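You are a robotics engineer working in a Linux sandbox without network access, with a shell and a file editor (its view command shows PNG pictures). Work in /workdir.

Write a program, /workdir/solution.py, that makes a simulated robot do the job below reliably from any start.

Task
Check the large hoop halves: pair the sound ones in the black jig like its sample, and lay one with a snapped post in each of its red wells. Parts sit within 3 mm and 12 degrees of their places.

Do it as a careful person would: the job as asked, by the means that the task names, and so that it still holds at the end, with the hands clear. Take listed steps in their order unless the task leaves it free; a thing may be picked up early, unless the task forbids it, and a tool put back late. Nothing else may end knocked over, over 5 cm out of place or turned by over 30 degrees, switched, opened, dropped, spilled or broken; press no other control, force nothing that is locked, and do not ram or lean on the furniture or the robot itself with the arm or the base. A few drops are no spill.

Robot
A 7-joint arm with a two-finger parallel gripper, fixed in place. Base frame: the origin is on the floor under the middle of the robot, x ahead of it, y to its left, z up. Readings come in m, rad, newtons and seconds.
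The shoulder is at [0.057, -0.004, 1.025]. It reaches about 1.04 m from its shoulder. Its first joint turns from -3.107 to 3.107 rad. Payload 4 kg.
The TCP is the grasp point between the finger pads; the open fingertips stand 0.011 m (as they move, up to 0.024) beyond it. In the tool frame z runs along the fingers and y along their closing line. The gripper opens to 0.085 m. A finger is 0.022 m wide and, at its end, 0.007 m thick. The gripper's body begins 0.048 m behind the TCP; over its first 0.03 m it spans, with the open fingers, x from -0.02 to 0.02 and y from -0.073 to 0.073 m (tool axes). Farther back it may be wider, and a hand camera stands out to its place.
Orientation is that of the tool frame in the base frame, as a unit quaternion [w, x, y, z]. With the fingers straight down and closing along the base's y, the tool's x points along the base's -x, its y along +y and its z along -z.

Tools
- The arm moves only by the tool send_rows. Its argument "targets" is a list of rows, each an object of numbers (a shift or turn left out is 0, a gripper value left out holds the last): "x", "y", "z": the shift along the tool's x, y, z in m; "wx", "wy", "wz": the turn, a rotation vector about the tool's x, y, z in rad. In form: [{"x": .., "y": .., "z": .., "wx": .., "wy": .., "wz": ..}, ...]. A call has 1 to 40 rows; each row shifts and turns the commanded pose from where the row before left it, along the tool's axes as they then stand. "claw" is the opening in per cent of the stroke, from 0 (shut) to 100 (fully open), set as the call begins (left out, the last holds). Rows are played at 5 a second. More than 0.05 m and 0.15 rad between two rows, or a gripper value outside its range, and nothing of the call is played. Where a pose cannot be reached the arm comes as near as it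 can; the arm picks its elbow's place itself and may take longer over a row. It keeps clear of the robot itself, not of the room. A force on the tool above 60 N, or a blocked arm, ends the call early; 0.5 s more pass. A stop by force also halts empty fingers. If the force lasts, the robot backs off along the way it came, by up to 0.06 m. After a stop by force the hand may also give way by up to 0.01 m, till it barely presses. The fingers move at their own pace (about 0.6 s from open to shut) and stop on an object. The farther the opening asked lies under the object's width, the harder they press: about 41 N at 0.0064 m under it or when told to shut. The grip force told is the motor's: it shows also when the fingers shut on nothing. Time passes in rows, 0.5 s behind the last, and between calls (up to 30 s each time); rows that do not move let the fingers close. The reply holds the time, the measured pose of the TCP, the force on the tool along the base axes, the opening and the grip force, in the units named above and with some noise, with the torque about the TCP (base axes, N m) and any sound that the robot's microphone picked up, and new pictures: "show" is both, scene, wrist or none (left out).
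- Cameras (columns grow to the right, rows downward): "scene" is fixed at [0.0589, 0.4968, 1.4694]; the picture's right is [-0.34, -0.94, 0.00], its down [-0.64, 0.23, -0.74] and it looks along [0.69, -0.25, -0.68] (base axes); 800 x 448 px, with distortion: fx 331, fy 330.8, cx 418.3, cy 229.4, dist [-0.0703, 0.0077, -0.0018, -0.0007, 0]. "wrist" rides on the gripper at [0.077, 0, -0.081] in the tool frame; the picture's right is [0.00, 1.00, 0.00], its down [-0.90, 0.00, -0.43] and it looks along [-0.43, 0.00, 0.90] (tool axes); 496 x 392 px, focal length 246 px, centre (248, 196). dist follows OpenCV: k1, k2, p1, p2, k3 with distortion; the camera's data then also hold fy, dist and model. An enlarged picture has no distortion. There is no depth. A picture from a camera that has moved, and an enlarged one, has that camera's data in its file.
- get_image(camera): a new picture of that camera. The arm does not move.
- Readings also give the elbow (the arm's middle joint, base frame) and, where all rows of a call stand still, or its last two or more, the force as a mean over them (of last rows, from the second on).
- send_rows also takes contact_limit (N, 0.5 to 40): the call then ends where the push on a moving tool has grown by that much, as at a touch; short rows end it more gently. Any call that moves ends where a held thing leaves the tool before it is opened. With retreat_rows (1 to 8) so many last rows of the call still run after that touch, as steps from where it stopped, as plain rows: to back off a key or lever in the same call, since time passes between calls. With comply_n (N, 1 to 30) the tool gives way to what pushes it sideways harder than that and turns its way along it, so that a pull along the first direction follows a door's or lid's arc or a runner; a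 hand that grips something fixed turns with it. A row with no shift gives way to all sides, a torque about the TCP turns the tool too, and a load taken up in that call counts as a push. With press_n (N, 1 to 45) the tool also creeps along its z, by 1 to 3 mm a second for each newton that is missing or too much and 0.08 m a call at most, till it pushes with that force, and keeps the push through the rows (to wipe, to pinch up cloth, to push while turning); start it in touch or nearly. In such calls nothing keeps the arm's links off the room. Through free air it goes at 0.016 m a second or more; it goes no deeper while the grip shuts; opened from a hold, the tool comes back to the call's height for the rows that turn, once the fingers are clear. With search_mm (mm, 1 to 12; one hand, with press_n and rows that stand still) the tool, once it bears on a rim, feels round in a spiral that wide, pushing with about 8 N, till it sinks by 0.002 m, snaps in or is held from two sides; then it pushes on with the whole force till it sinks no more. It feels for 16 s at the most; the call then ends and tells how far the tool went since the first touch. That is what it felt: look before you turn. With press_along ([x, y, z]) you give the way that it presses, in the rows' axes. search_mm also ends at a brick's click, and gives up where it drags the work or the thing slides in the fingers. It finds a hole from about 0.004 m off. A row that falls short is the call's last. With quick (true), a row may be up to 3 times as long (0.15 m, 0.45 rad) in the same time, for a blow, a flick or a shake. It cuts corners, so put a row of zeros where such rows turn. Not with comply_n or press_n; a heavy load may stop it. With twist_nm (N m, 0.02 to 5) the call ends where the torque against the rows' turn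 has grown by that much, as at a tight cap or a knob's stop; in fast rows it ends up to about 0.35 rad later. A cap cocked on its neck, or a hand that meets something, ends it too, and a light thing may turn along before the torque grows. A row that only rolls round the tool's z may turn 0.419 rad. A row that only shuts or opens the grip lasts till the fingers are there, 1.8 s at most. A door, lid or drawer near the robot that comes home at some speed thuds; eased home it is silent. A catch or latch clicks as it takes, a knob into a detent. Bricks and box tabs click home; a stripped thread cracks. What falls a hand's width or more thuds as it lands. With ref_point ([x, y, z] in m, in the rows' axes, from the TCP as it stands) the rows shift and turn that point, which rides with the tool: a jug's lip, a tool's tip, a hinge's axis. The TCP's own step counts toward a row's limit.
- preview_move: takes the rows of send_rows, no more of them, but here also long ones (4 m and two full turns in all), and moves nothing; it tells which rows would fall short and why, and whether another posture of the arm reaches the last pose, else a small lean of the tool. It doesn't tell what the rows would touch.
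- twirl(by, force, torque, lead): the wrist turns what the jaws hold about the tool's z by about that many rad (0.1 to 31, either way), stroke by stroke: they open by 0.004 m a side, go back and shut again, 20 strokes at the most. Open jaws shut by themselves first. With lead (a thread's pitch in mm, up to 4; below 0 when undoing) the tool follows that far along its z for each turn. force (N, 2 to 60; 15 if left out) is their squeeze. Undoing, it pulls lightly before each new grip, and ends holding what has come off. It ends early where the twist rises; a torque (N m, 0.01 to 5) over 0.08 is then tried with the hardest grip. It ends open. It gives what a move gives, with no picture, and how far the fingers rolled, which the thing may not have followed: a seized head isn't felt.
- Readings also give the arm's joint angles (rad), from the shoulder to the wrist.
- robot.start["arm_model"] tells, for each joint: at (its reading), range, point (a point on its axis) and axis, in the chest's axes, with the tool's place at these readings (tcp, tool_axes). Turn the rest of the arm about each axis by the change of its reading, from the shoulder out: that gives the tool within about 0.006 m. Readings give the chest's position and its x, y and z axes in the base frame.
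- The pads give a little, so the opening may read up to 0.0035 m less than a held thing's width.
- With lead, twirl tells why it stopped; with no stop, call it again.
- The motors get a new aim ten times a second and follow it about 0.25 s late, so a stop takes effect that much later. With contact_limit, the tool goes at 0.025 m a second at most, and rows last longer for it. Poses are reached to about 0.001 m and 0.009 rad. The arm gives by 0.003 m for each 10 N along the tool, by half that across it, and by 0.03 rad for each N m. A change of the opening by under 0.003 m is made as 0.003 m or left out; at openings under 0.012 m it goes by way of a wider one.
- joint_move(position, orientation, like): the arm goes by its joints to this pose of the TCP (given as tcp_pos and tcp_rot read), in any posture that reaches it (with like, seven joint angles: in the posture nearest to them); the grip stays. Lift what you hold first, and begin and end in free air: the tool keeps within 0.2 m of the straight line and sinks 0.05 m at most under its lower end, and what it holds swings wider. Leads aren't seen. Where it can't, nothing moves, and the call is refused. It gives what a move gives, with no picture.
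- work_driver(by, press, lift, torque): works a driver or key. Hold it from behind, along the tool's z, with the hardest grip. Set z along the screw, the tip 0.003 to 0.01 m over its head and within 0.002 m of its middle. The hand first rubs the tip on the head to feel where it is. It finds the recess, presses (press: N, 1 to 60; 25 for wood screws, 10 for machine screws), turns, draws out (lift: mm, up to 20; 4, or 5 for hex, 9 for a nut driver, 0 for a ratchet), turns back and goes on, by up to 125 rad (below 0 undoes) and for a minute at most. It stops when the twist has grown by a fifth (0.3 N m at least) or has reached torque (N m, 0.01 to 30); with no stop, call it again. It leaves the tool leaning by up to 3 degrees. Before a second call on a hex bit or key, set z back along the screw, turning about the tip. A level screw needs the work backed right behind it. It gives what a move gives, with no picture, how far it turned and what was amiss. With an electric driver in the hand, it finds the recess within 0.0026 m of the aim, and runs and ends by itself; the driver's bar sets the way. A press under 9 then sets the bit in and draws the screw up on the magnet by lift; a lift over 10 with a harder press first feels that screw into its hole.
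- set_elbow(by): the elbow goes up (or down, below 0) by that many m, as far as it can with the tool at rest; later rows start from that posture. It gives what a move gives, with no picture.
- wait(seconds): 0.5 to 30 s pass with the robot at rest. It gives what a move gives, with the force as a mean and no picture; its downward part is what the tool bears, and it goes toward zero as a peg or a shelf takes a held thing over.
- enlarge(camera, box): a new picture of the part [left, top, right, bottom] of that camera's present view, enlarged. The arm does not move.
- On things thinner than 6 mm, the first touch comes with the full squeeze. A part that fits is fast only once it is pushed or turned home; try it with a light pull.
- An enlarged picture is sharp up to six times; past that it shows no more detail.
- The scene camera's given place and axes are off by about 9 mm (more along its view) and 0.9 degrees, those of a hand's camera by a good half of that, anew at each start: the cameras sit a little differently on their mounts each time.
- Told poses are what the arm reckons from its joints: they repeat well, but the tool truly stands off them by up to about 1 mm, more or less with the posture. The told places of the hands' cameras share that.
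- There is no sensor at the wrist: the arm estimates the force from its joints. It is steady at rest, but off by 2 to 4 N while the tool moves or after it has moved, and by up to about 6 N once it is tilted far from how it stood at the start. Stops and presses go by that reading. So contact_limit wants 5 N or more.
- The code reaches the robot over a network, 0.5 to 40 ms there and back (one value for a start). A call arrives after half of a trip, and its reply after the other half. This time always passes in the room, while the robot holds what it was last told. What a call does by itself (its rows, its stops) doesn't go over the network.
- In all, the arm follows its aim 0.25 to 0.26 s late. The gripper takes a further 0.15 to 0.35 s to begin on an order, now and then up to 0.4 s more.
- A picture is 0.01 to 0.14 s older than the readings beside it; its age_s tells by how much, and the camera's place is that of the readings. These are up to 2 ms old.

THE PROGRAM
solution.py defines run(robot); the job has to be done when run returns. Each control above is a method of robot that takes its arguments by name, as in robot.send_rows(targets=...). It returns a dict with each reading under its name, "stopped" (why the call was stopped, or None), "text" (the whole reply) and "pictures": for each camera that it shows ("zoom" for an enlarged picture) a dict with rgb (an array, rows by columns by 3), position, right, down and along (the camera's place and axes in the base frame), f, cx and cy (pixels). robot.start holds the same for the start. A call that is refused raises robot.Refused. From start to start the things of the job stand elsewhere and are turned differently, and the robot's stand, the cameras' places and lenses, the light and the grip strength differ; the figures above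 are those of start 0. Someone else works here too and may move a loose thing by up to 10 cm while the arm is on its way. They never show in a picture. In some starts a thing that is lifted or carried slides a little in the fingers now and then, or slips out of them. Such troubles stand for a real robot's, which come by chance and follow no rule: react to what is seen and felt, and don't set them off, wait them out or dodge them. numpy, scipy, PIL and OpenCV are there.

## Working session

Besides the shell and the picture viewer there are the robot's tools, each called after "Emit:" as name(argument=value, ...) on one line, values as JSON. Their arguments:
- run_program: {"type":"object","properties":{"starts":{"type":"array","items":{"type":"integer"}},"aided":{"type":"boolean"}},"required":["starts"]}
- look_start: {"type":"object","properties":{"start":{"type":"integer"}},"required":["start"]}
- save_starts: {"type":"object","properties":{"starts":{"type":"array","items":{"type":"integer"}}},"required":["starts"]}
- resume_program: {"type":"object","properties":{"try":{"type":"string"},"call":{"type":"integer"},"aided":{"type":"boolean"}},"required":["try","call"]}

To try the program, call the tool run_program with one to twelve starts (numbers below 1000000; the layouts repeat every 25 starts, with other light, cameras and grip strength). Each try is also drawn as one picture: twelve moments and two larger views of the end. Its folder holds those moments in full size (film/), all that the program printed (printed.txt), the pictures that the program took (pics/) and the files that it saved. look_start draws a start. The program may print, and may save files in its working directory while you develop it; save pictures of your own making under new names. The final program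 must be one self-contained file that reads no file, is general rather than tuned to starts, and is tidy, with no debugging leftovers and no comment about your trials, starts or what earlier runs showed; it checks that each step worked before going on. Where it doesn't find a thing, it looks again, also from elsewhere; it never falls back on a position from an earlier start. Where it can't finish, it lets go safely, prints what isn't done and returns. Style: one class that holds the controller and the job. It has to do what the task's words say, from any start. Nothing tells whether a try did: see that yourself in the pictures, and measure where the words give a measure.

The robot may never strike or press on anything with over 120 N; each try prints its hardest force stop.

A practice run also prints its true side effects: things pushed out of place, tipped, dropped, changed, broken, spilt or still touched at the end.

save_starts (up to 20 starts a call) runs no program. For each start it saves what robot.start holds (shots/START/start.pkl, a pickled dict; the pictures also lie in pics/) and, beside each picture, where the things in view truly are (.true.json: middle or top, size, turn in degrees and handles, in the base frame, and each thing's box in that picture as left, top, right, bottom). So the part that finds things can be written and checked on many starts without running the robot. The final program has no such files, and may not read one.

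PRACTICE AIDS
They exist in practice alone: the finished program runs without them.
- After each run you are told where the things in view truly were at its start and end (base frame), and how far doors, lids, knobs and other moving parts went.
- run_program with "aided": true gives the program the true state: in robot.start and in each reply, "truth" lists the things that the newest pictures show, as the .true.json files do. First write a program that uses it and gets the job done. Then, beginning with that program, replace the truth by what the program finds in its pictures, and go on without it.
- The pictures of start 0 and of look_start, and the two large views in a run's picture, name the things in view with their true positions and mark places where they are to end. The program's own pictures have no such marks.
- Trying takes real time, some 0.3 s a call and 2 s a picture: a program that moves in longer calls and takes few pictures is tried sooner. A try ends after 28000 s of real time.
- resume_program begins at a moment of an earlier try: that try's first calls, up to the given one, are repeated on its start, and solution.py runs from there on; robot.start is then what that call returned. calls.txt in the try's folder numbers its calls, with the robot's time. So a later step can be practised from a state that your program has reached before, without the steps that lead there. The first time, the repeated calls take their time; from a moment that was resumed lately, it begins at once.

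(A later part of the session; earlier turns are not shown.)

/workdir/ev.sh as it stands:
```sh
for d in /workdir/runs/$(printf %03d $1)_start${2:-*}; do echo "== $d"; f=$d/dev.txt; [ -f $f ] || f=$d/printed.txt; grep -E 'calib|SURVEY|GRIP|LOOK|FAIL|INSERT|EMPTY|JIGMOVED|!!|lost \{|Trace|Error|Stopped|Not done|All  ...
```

```bash
cd /workdir && N=70 W=170 sh ev.sh 30; grep -hE '(sits|SITSFAIL) 1[45] ' runs/030_start*/dev.txt | cut -c1-130
```

```text
== /workdir/runs/030_start12011
[11 38] calib True [-0.0003  0.0056  0.0047  0.0107  0.0075 -0.009 ] [ 0.675  -0.0494  0.7603] -89.84
[33 63] SURVEY {'catch': 7, 'post': 7, 'broken': 2}  [0.86, 0.87, 0.89, 0.9]
[65 113]  GRIP (1.5, array([ 0.71, -0.  ,  0.  ]), 0.019) r 0.506
[228 393]  GRIP (2.55, array([-0.46,  0.55,  0.  ]), 0.019) r 0.772
[257 441]  GRIP (1.55, array([-1.44,  0.55,  0.  ]), 0.038) r 0.751
[298 512]  GRIP (2.55, array([-0.02,  0.55, -0.  ]), 0.019) r 0.815
All halves are in place.
== /workdir/runs/030_start16015
[11 38] calib True [-0.0063  0.0017 -0.0013  0.0053 -0.0007  0.0048] [ 0.6249 -0.0993  0.7597] -90.05
[34 63] SURVEY {'post': 7, 'catch': 7, 'broken': 2}  [0.66, 0.89, 0.89, 0.91]
[229 391]  GRIP (1.8, array([-1.37,  0.8 ,  0.  ]), 0.038) r 0.802
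[236 405]  RELEASE-EMPTY 0.0212 0.0 [ 0.7979 -0.3319  0.7694]
[238 407]  PICKFAIL 0.0371 0.1 z 23.5
[276 462] SURVEY {'broken': 2, 'catch': 1, 'post': 1}  [0.89, 0.91, 0.91, 1.0]
[278 465]  GRIP (2.55, array([-0.63,  0.55,  0.  ]), 0.019) r 0.815
   !! 286 send_rows ['stopped in row 5: the held thing left the tool; the commanded pose is now the measured one'] [0.6522, -0.3068, 0.8191] 0.0 [-0.234, 0.81, 0.293, 1.6
[286 479]  RELEASE-EMPTY 0.0 31.7 [ 0.6619 -0.3148  0.7987]
[323 529] SURVEY {'broken': 2, 'catch': 1, 'post': 1}  [0.89, 0.89, 1.0, 1.0]
[325 532]  GRIP (2.55, array([-0.22,  0.55,  0.  ]), 0.019) r 0.767
[382 629]  GRIP (1.55, array([-0.92,  0.55,  0.  ]), 0.038) r 0.759
[395 650]  LOOK flat UPTURNEDb [ 548.8 -331.   763.4] yaw -69.0 sc 0.84 0.5 | T broken [0.549, -0.332, 0.764] -68.0 0
[395 650]  GRIP (1.0, array([-0.96, -0.  ,  0.  ]), 0.038) r 0.597
[408 671]  LOOK upturned broken [ 515.9 -398.1  763.4] yaw -152.8 sc 0.87 -0.02 | T broken [0.516, -0.399, 0.764] -153.0 0
All halves are in place.
== /workdir/runs/030_start181
[11 37] calib True [ 0.0001 -0.0013  0.0057  0.0006  0.0041 -0.0039] [0.7248 0.0001 0.7602] -89.96
[35 63] SURVEY {'catch': 7, 'post': 7, 'broken': 2}  [0.87, 0.91, 0.91, 0.91]
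[52 88]  GRIP (1.5, array([ 0.76, -0.  ,  0.  ]), 0.019) r 0.516
[65 108]  GRIP (1.5, array([-0.1, -0. ,  0. ]), 0.019) r 0.516
[70 116]  PICKFAIL 0.0191 0.0 z 23.3
[97 154] SURVEY {'post': 6, 'catch': 7, 'broken': 2}  [0.89, 0.89, 0.91, 0.93]
[116 186]  GRIP (1.5, array([-0.57, -0.  ,  0.  ]), 0.019) r 0.522
[285 477]  GRIP (1.55, array([ 1.15,  0.55, -0.  ]), 0.038) r 0.796
All halves are in place.
== /workdir/runs/030_start289
[11 39] calib True [ 0.0017  0.0045  0.0072  0.009  -0.0002 -0.0033] [ 0.7244 -0.0496  0.7601] -89.88
[34 65] SURVEY {'catch': 7, 'post': 7, 'broken': 2}  [0.86, 0.9, 0.91, 0.91]
[50 91]  GRIP (1.5, array([-0.44, -0.  ,  0.  ]), 0.019) r 0.538
[99 178]  HELDFAIL [0.55 0.68] -9.2 0.64 0.0308 align [0.24 0.36] 782.0 | T beaded [0.743, -0.055, 0.782] -99.0 2
[132 231] SURVEY {'post': 5, 'catch': 6, 'broken': 2}  [0.9, 0.91, 0.91, 0.93]
   !! 174 send_rows ['stopped in row 18: the held thing left the tool; the commanded pose is now the measured one'] [0.6895, 0.0363, 0.8116] 0.0244 [0.138, 0.976, 0.19, 1
[174 308]  RELEASE-EMPTY 0.0244 0.0 [0.6896 0.0364 0.7876]
[207 355] SURVEY {'Jcatch': 1, 'catch': 4, 'post': 4, 'broken': 2}  [0.9, 0.91, 0.91, 0.91]
[209 358]  LOOK flat catch [667.   83.6 769.3] yaw -14.2 sc 0.97 0.43 | T beaded [0.667, 0.084, 0.768] -5.0 31
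[209 358]  GRIP (1, array([-0.49, -0.  ,  0.  ]), 0.038) r 0.612
[215 369]  RELEASE-EMPTY 0.026 0.3 [0.6734 0.079  0.7697]
[217 372]  PICKFAIL 0.0367 0.0 z 29.1
[248 416] SURVEY {'Jcatch': 1, 'catch': 4, 'post': 4, 'broken': 2}  [0.89, 0.9, 0.91, 0.91]
[250 419]  LOOK flat catch [667.7  84.3 772.3] yaw -16.6 sc 0.86 1.09 | T beaded [0.668, 0.084, 0.768] -11.0 34
[250 419]  GRIP (1, array([ 2.61, -0.  ,  0.  ]), 0.038) r 0.612
[256 432]  RELEASE-EMPTY 0.026 0.4 [0.6722 0.0797 0.7698]
[258 435]  PICKFAIL 0.0372 0.1 z 29.3
[289 481] SURVEY {'Jcatch': 1, 'post': 4, 'catch': 4, 'broken': 2}  [0.86, 0.9, 0.91, 0.91]
[291 483]  LOOK flat catch [667.8  84.3 772.7] yaw -21.7 sc 0.86 1.2 | T beaded [0.668, 0.084, 0.767] -14.0 38
[291 483]  GRIP (1, array([ 1.02, -0.  ,  0.  ]), 0.019) r 0.613
[297 495]  RELEASE-EMPTY 0.0008 0.1 [0.6747 0.0806 0.7739]
[299 498]  PICKFAIL 0.0176 0.1 z 29.1
[331 538] SURVEY {'Jcatch': 1, 'catch': 4, 'post': 4, 'broken': 2}  [0.9, 0.91, 0.91, 0.91]
[347 564]  INSERT True 3 6 [ 0.71 -0.4  -0.11] -0.1 [1.1, -0.2, -0.3]
[405 662]  INSERT True 4 18 [-0.63  0.13 -0.2 ] 0.3 [0.1, 0.5, -0.1]
[423 688]  SITSFAIL 8 [-3.16  3.14] 13.1 sc 0.3 ov 2.91 al [0.   0.48] | T post h [0.702, 0.012, 0.773] -113.0 0
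[423 688]  SITSFAIL 9 [-0.13 -0.96] -3.7 sc 1.0 ov -0.54 al [0.   0.48] | T beaded [0.694, -0.004, 0.77] -94.0 0
[455 732] SURVEY {'Jcatch': 2, 'Jpost': 1, 'post': 2, 'broken': 2, 'catch': 1}  [0.89, 0.91, 0.96, 1.0]
[457 734]  LOOK flat catch [692.3  -4.4 770.6] yaw -93.5 sc 1.00 0.01 | T beaded [0.694, -0.004, 0.77] -94.0 0
[457 734]  GRIP (1, array([ 1.27, -0.  ,  0.  ]), 0.038) r 0.638
[500 798] SURVEY {'Jpost': 1, 'Jcatch': 1, 'post': 2, 'broken': 2, 'catch': 2}  [0.87, 0.91, 0.91, 1.0]
[502 800]  LOOK flat post [699.8  15.4 771.3] yaw -114.0 sc 0.90 -0.06 | T post h [0.701, 0.013, 0.773] -114.0 0
[502 800]  GRIP (1, array([ 1.4, -0. ,  0. ]), 0.038) r 0.641
[546 865]  LOOK flat catch [665.3  83.9 769.3] yaw -5.0 sc 0.98 0.44 | T beaded [0.665, 0.085, 0.768] 2.0 28
[548 867]  LOOK flat post [613.1 230.9 763.9] yaw -93.9 sc 0.90 -0.09 | T post h [0.615, 0.229, 0.764] -94.0 0
[550 870]  LOOK flat catch [ 617.1 -226.3  763.9] yaw -115.3 sc 1.00 0.09 | T beaded [0.619, -0.226, 0.764] -115.0 0
[552 872]  LOOK flat catch [ 787.2 -223.8  763.9] yaw -106.5 sc 1.00 0.11 | T none
[552 872] SURVEY {'Jcatch': 1, 'post': 3, 'broken': 2, 'catch': 2}  [0.9, 0.91, 0.91, 0.98]
[604 960]  GRIP (2.55, array([-0.2 ,  0.55,  0.  ]), 0.019) r 0.764
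[631 1004]  GRIP (2.55, array([-0.19,  0.55, -0.  ]), 0.019) r 0.775
[658 1053]  LOOK flat catch [665.3  84.1 769.5] yaw -4.4 sc 1.00 0.51 | T beaded [0.665, 0.085, 0.768] 2.0 28
[658 1053]  GRIP (1, array([-0.32,  0.55, -0.  ]), 0.038) r 0.609
[664 1064]  RELEASE-EMPTY 0.0216 0.4 [0.6722 0.0801 0.775 ]
[666 1067]  PICKFAIL 0.0364 0.0 z 31.2
[705 1118] SURVEY {'Jcatch': 1, 'broken': 2}  [0.94, 1.0, 1.0]
[707 1121]  LOOK flat catch [666.5  85.8 769.1] yaw -7.6 sc 0.98 0.27 | T beaded [0.666, 0.086, 0.768] -2.0 26
[707 1121]  GRIP (1, array([ 1.26, -0.  ,  0.  ]), 0.019) r 0.61
[714 1135]  RELEASE-EMPTY 0.0008 0.0 [0.6729 0.0835 0.7738]
[716 1138]  PICKFAIL 0.0179 0.0 z 28.9
[755 1191] SURVEY {'Jcatch': 1, 'broken': 2}  [0.91, 1.0, 1.0]
[757 1194]  LOOK flat catch [663.8  85.1 768.6] yaw 14.5 sc 1.00 0.11 | T beaded [0.663, 0.086, 0.768] 20.0 24
[757 1194]  GRIP (1, array([ 0.01,  0.55, -0.  ]), 0.038) r 0.607
[763 1205]  RELEASE-EMPTY 0.0207 0.0 [0.6706 0.0841 0.774 ]
[765 1208]  PICKFAIL 0.0367 0.0 z 31.5
[805 1262] SURVEY {'Jcatch': 1, 'broken': 2}  [0.91, 1.0, 1.0]
[807 1264]  LOOK flat catch [664.6  87.8 768.9] yaw 4.7 sc 1.00 0.32 | T beaded [0.664, 0.088, 0.768] 9.0 20
[807 1264]  GRIP (1, array([-0.16, -0.  ,  0.  ]), 0.038) r 0.608
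[813 1275]  RELEASE-EMPTY 0.026 0.0 [0.67   0.0859 0.7696]
[815 1277]  PICKFAIL 0.0367 0.1 z 29.1
[854 1330] SURVEY {'Jcatch': 1, 'broken': 2}  [0.66, 0.91, 1.0]
[856 1332]  LOOK flat catch [666.1  89.  769. ] yaw 3.7 sc 1.00 0.06 | T beaded [0.666, 0.09, 0.768] 3.0 17
[856 1332]  GRIP (2.55, array([-0.98,  0.55, -0.  ]), 0.019) r 0.609
[895 1406]  HELDFAIL [ 0.21 -1.08] -4.5 0.57 0.0277 align None 783.8 | T broken [0.744, -0.153, 0.783] -101.0 2
[937 1467] SURVEY {'broken': 2}  [0.91, 1.0]
[960 1508]  GRIP (1.55, array([0.64, 0.55, 0.  ]), 0.038) r 0.72
All halves are in place.
[296 507]  sits 14 [-0.37  0.19] -1.2 sc 0.91 ov -0.6 al None | T broken [0.695, -0.154, 0.771] -91.0 0
[324 558]  sits 15 [0.37 0.05] -0.7 sc 0.91 ov -1.19 al None | T broken [0.646, -0.155, 0.771] -91.0 0
[341 577]  sits 14 [-0.18 -0.14] -1.2 sc 0.91 ov -0.76 al None | T broken [0.695, -0.154, 0.771] -91.0 0
[343 578]  sits 15 [ 0.27 -0.51] -0.9 sc 0.91 ov -0.99 al None | T broken [0.646, -0.155, 0.771] -91.0 0
[345 584]  sits 14 [ 0.13 -0.7 ] -0.8 sc 0.91 ov -0.76 al None | T broken [0.695, -0.154, 0.771] -91.0 0
[347 585]  sits 15 [ 0.46 -0.64] -0.4 sc 0.91 ov -1.02 al None | T broken [0.646, -0.155, 0.771] -91.0 0
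[380 624]  sits 14 [0.  0.5] -0.7 sc 0.9 ov -0.94 al None | T broken [0.646, -0.204, 0.771] -90.0 0
[424 696]  sits 15 [ 0.45 -0.3 ] -1.3 sc 0.89 ov -1.13 al None | T broken [0.596, -0.204, 0.771] -91.0 0
[441 714]  sits 14 [0.07 0.96] -0.6 sc 0.91 ov -0.79 al None | T broken [0.646, -0.204, 0.771] -90.0 0
[443 716]  sits 15 [ 0.76 -0.23] -1.4 sc 0.91 ov -0.82 al None | T broken [0.596, -0.204, 0.771] -91.0 0
[445 721]  sits 14 [-0.13  0.98] -0.1 sc 0.91 ov -0.62 al None | T broken [0.646, -0.204, 0.771] -90.0 0
[447 723]  sits 15 [ 0.23 -0.24] -0.8 sc 0.91 ov -1.11 al None | T broken [0.596, -0.204, 0.771] -91.0 0
[343 577]  sits 14 [ 1.09 -0.01] -1.3 sc 0.93 ov -0.48 al None | T broken [0.745, -0.105, 0.771] -92.0 0
[363 610]  sits 15 [ 1.22 -0.07] -1.3 sc 0.93 ov -0.35 al None | T broken [0.696, -0.105, 0.771] -92.0 0
[380 628]  sits 14 [ 1.44 -0.03] -1.9 sc 0.91 ov -0.14 al None | T broken [0.745, -0.105, 0.771] -92.0 0
[382 629]  sits 15 [ 1.85 -0.28] -1.7 sc 0.91 ov 0.27 al None | T broken [0.696, -0.105, 0.771] -92.0 0
[384 635]  sits 14 [1.19 0.16] -1.5 sc 0.91 ov -0.36 al None | T broken [0.745, -0.105, 0.771] -92.0 0
[386 637]  sits 15 [ 1.53 -0.3 ] -1.3 sc 0.91 ov -0.05 al None | T broken [0.696, -0.105, 0.771] -92.0 0
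[958 1505]  sits 14 [ 1.41 -0.42] -2.1 sc 0.91 ov -0.16 al None | T broken [0.745, -0.155, 0.771] -92.0 0
[986 1554]  sits 15 [1.46 0.58] 0.1 sc 0.91 ov -0.01 al None | T broken [0.697, -0.155, 0.771] -90.0 0
[1003 1574]  sits 14 [ 1.89 -0.32] -2.6 sc 0.91 ov 0.32 al None | T broken [0.745, -0.155, 0.771] -92.0 0
[1005 1575]  sits 15 [1.62 0.43] -0.5 sc 0.91 ov 0.11 al None | T broken [0.697, -0.155, 0.771] -90.0 0
[1007 1581]  sits 14 [ 1.16 -0.09] -2.1 sc 0.91 ov -0.42 al None | T broken [0.745, -0.155, 0.771] -92.0 0
[1009 1582]  sits 15 [1.15 0.85] -0.1 sc 0.91 ov -0.21 al None | T broken [0.697, -0.155, 0.771] -90.0 0
```

```bash
cd /workdir && python3 lg.py 30:289 209 250 291 658 707 856 423 421 416; ls src; sed -n 170,180p runs/030_start289/calls.txt | cut -c1-200; tail -40 runs/027_start16015/solution.py | diff - <(tail -40 runs/030_start289/solution.py); grep -n -B8 -A6 'SITSFAIL 8' runs/030_start289/dev.txt | cut -c1-200; grep -n -B4 -A3 'INSERT' runs/030_start289/dev.txt | cut -c1-200
```

```text
a_vision.py
b_job.py
x1.py
x2.py
x3.py
x4.py
x_base.py
x_exp1.py
x_exp2.py
z_dev.py
170 300.0 s send_rows
171 300.1 s enlarge
172 302.3 s send_rows
173 303.6 s send_rows
174 307.6 s send_rows
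175 308.7 s send_rows
176 310.3 s send_rows
177 312.6 s send_rows
178 316.0 s send_rows
179 316.1 s enlarge
180 317.8 s send_rows
0a1,34
>     def release(s):
>         if not s.holding(): s.p(' RELEASE-EMPTY',s.reply['gripper_width'],s.reply['finger_force'],s.hand().pos)
>         super().release()
>     def move(s,*g,**k):
>         h=s.hand(); r=super().move(*g,**k)
>         if not g and s.held is not None: s.p(' drift',((s.hand().pos-h.pos)@s.jig.rot*1000).round(2),np.degrees(s.angles(h)[0]).round())
>         return r
>     def locate_jig(s):
>         j=s.jig; r=super().locate_jig(); t=s.jig
>         s.p(' jig' if not r else ' JIGMOVED',((t.pos-j.pos)*1000).round(2),np.degrees(wrap(yaw_of(t)-yaw_of(j))).round(2),len(match_stops(s.view(),s.jig,.005)[0])); return r
>     def check_held(s,v):
>         e=placed(s.hand(),s.held); r=super().check_held(v);f=fit_half(v,whiteness(v),e);a=align_nests(v,s.jig)
>         s.p(' held' if r else ' HELDFAIL',((middle(f)-middle(e))@s.hand().rot*1000).round(2)[:2],np.degrees(wrap(yaw_of(f)-yaw_of(e))).round(1),round(f.score,2),s.reply['gripper_width'],'align',a and (to_local(s.jig,a.pos)[:2]*1000).round(2),(middle(e)[2]*1000).round(1),s.tr(middle(e)))
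>         return r
>     def swing_to(s,p):
>         q=s.reply['joint angles']; super().swing_to(p)
>         if s.jig: s.p('!! swing',q,s.reply['joint angles'])
>     def settle(s,*a):
>         s.ns+=1; return super().settle(*a)
>     def insert(s,e):
>         s.ns=0;n=s.robot.n; r=super().insert(e); h=relative(e,placed(s.hand(),s.held))
>         s.p(' insert' if r and s.ns==1 else ' INSERT',r,s.ns,s.robot.n-n,(h.pos*1000).round(2),np.degrees(wrap(yaw_of(h))).round(1),s.reply['wrist_force']); return r
>     def check_seats(s,ii):
>         b=dict(s.seated); r=super().check_seats(ii); v=s.zv; a=align_nests(v,s.jig); j=a or s.jig
>         for i in ii:
>             h=relative(j,fit_half(v,whiteness(v),placed(j,b[i])))
>             out, thick = wall(SIDE[h.kind], np.linspace(0, 1, 15));radii = flat_distance(to_world(h, out * RING), PLACES[i].pos)[:, None]
>             ov = max((radii + thick - GROOVE).max(), (BOSS - radii + thick).max())
>             s.p(' sits' if i in s.seated else ' SITSFAIL',i,((h.pos-PLACES[i].pos)*1000).round(2)[:2],np.degrees(wrap(yaw_of(h))).round(1),'sc',round(h.score,2),'ov',round(ov*1000,2),'al',a and (to_local(s.jig,a.pos)[:2]*1000).round(2),s.tr(middle(placed(s.jig,h))))
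>         return r
>     def handle(s,h,i):
>         s.p('HANDLE',i,fh(h)); r=super().handle(h,i)
>         if not r: s.p('SETBACK')
>         return r
2,8c36,40
<     def show(r): print(r['t'],r['tcp_pos'],r['wrist_force'],r['ft_torque'],r['gripper_width'],r['finger_force'],r['stopped'])
<     show(robot.start)
<     robot.enlarge(camera='wrist',box=[148,200,348,358])
<     Z=dict(x=0,y=0,z=0,wx=0,wy=0,wz=0)
<     r=robot.send_rows(targets=[dict(Z,z=-0.002),Z,Z]); show(r)
<     r=robot.send_rows(targets=[Z]*2,claw=100*37/85.3); show(r)
<     robot.enlarge(camera='wrist',box=[148,200,348,358])
---
>     np.set_printoptions(suppress=True,linewidth=200,precision=4)
>     tap=Tap(robot); job=tap.job=Dev(tap)
>     try: job.run()
>     except Exception: print(traceback.format_exc())
>     pickle.dump(tap.log,open('log.pkl','wb'))
177-[406 663]  drift [0. 0. 0.] 104.0
178-[408 665]  sits 8 [-0.24 -0.67] -7.9 sc 0.86 ov -0.55 al [0.48 0.6 ] | T post h [0.696, 0.008, 0.77] -98.0 0
179-[408 665] HANDLE 9 catch [705.7 125.4 763.9] yaw -132.0 sc 1.00
180-[410 669]  read catch [705.2 126.  763.9] yaw -131.9 sc 1.00 | T beaded [0.707, 0.126, 0.764] -132.0 0
181-[415 678]  pick 0.0311 17.6 z 2.6
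182-[417 681]  held [ 0.11 -0.79] 0.4 0.8 0.0311 align [0.   0.36] 780.4 | T beaded [0.693, -0.003, 0.78] -91.0 0
183-[420 686]  insert True 1 3 [ 0.21  0.21 -0.56] -0.3 [-0.7, -0.7, 0.9]
184-[421 687]  drift [-0.09 -0.33  0.  ] 74.0
185:[423 688]  SITSFAIL 8 [-3.16  3.14] 13.1 sc 0.3 ov 2.91 al [0.   0.48] | T post h [0.702, 0.012, 0.773] -113.0 0
186-[423 688]  SITSFAIL 9 [-0.13 -0.96] -3.7 sc 1.0 ov -0.54 al [0.   0.48] | T beaded [0.694, -0.004, 0.77] -94.0 0
187-[423 688] SETBACK
188-[424 692]  jig [ 0.01 -0.27  0.  ] 0.04 8
189-[426 696]  sits 6 [-0.01 -0.05] -1.1 sc 0.83 ov -0.94 al [0.12 0.6 ] | T post h [0.696, 0.058, 0.77] -91.0 0
190-[426 696]  sits 7 [-0.01 -0.37] -0.5 sc 0.98 ov -0.86 al [0.12 0.6 ] | T beaded [0.695, 0.046, 0.77] -90.0 0
191-[428 697]  sits 0 [0.09 0.16] -1.6 sc 0.83 ov -1.06 al [ 0.24 -0.  ] | T post h [0.744, 0.008, 0.77] -92.0 0
149-[331 538] HANDLE 5 catch [694.1 253.2 763.9] yaw -139.4 sc 1.00
150-[333 541]  read catch [694.1 253.3 763.9] yaw -139.2 sc 1.00 | T beaded [0.696, 0.253, 0.764] -139.0 0
151-[339 551]  pick 0.0311 18.0 z 3.2
152-[341 555]  held [-0.27 -0.46] -0.5 0.78 0.0311 align [ 0.24 -0.  ] 781.4 | T beaded [0.741, -0.104, 0.782] -90.0 0
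153:[347 564]  INSERT True 3 6 [ 0.71 -0.4  -0.11] -0.1 [1.1, -0.2, -0.3]
154-[348 565]  drift [0.  0.1 0.1] 76.0
155-[350 566]  sits 4 [-0.1   0.02] -2.0 sc 0.76 ov -0.87 al [0.   0.24] | T post h [0.744, -0.092, 0.77] -92.0 0
156-[350 566]  sits 5 [ 0.06 -0.52] 0.2 sc 0.95 ov -0.73 al [0.   0.24] | T beaded [0.743, -0.104, 0.77] -90.0 0
--
172-[378 616] HANDLE 8 post [724.5 184.7 763.9] yaw -158.2 sc 0.90
173-[380 620]  read post [724.1 184.9 763.9] yaw -158.0 sc 0.89 | T post h [0.723, 0.183, 0.764] -158.0 0
174-[385 629]  pick 0.0283 17.1 z 4.2
175-[387 633]  held [ 0.55 -0.54] -0.8 0.67 0.0283 align [0.6  0.24] 781.1 | T post h [0.695, 0.008, 0.781] -92.0 0
176:[405 662]  INSERT True 4 18 [-0.63  0.13 -0.2 ] 0.3 [0.1, 0.5, -0.1]
177-[406 663]  drift [0. 0. 0.] 104.0
178-[408 665]  sits 8 [-0.24 -0.67] -7.9 sc 0.86 ov -0.55 al [0.48 0.6 ] | T post h [0.696, 0.008, 0.77] -98.0 0
179-[408 665] HANDLE 9 catch [705.7 125.4 763.9] yaw -132.0 sc 1.00
```

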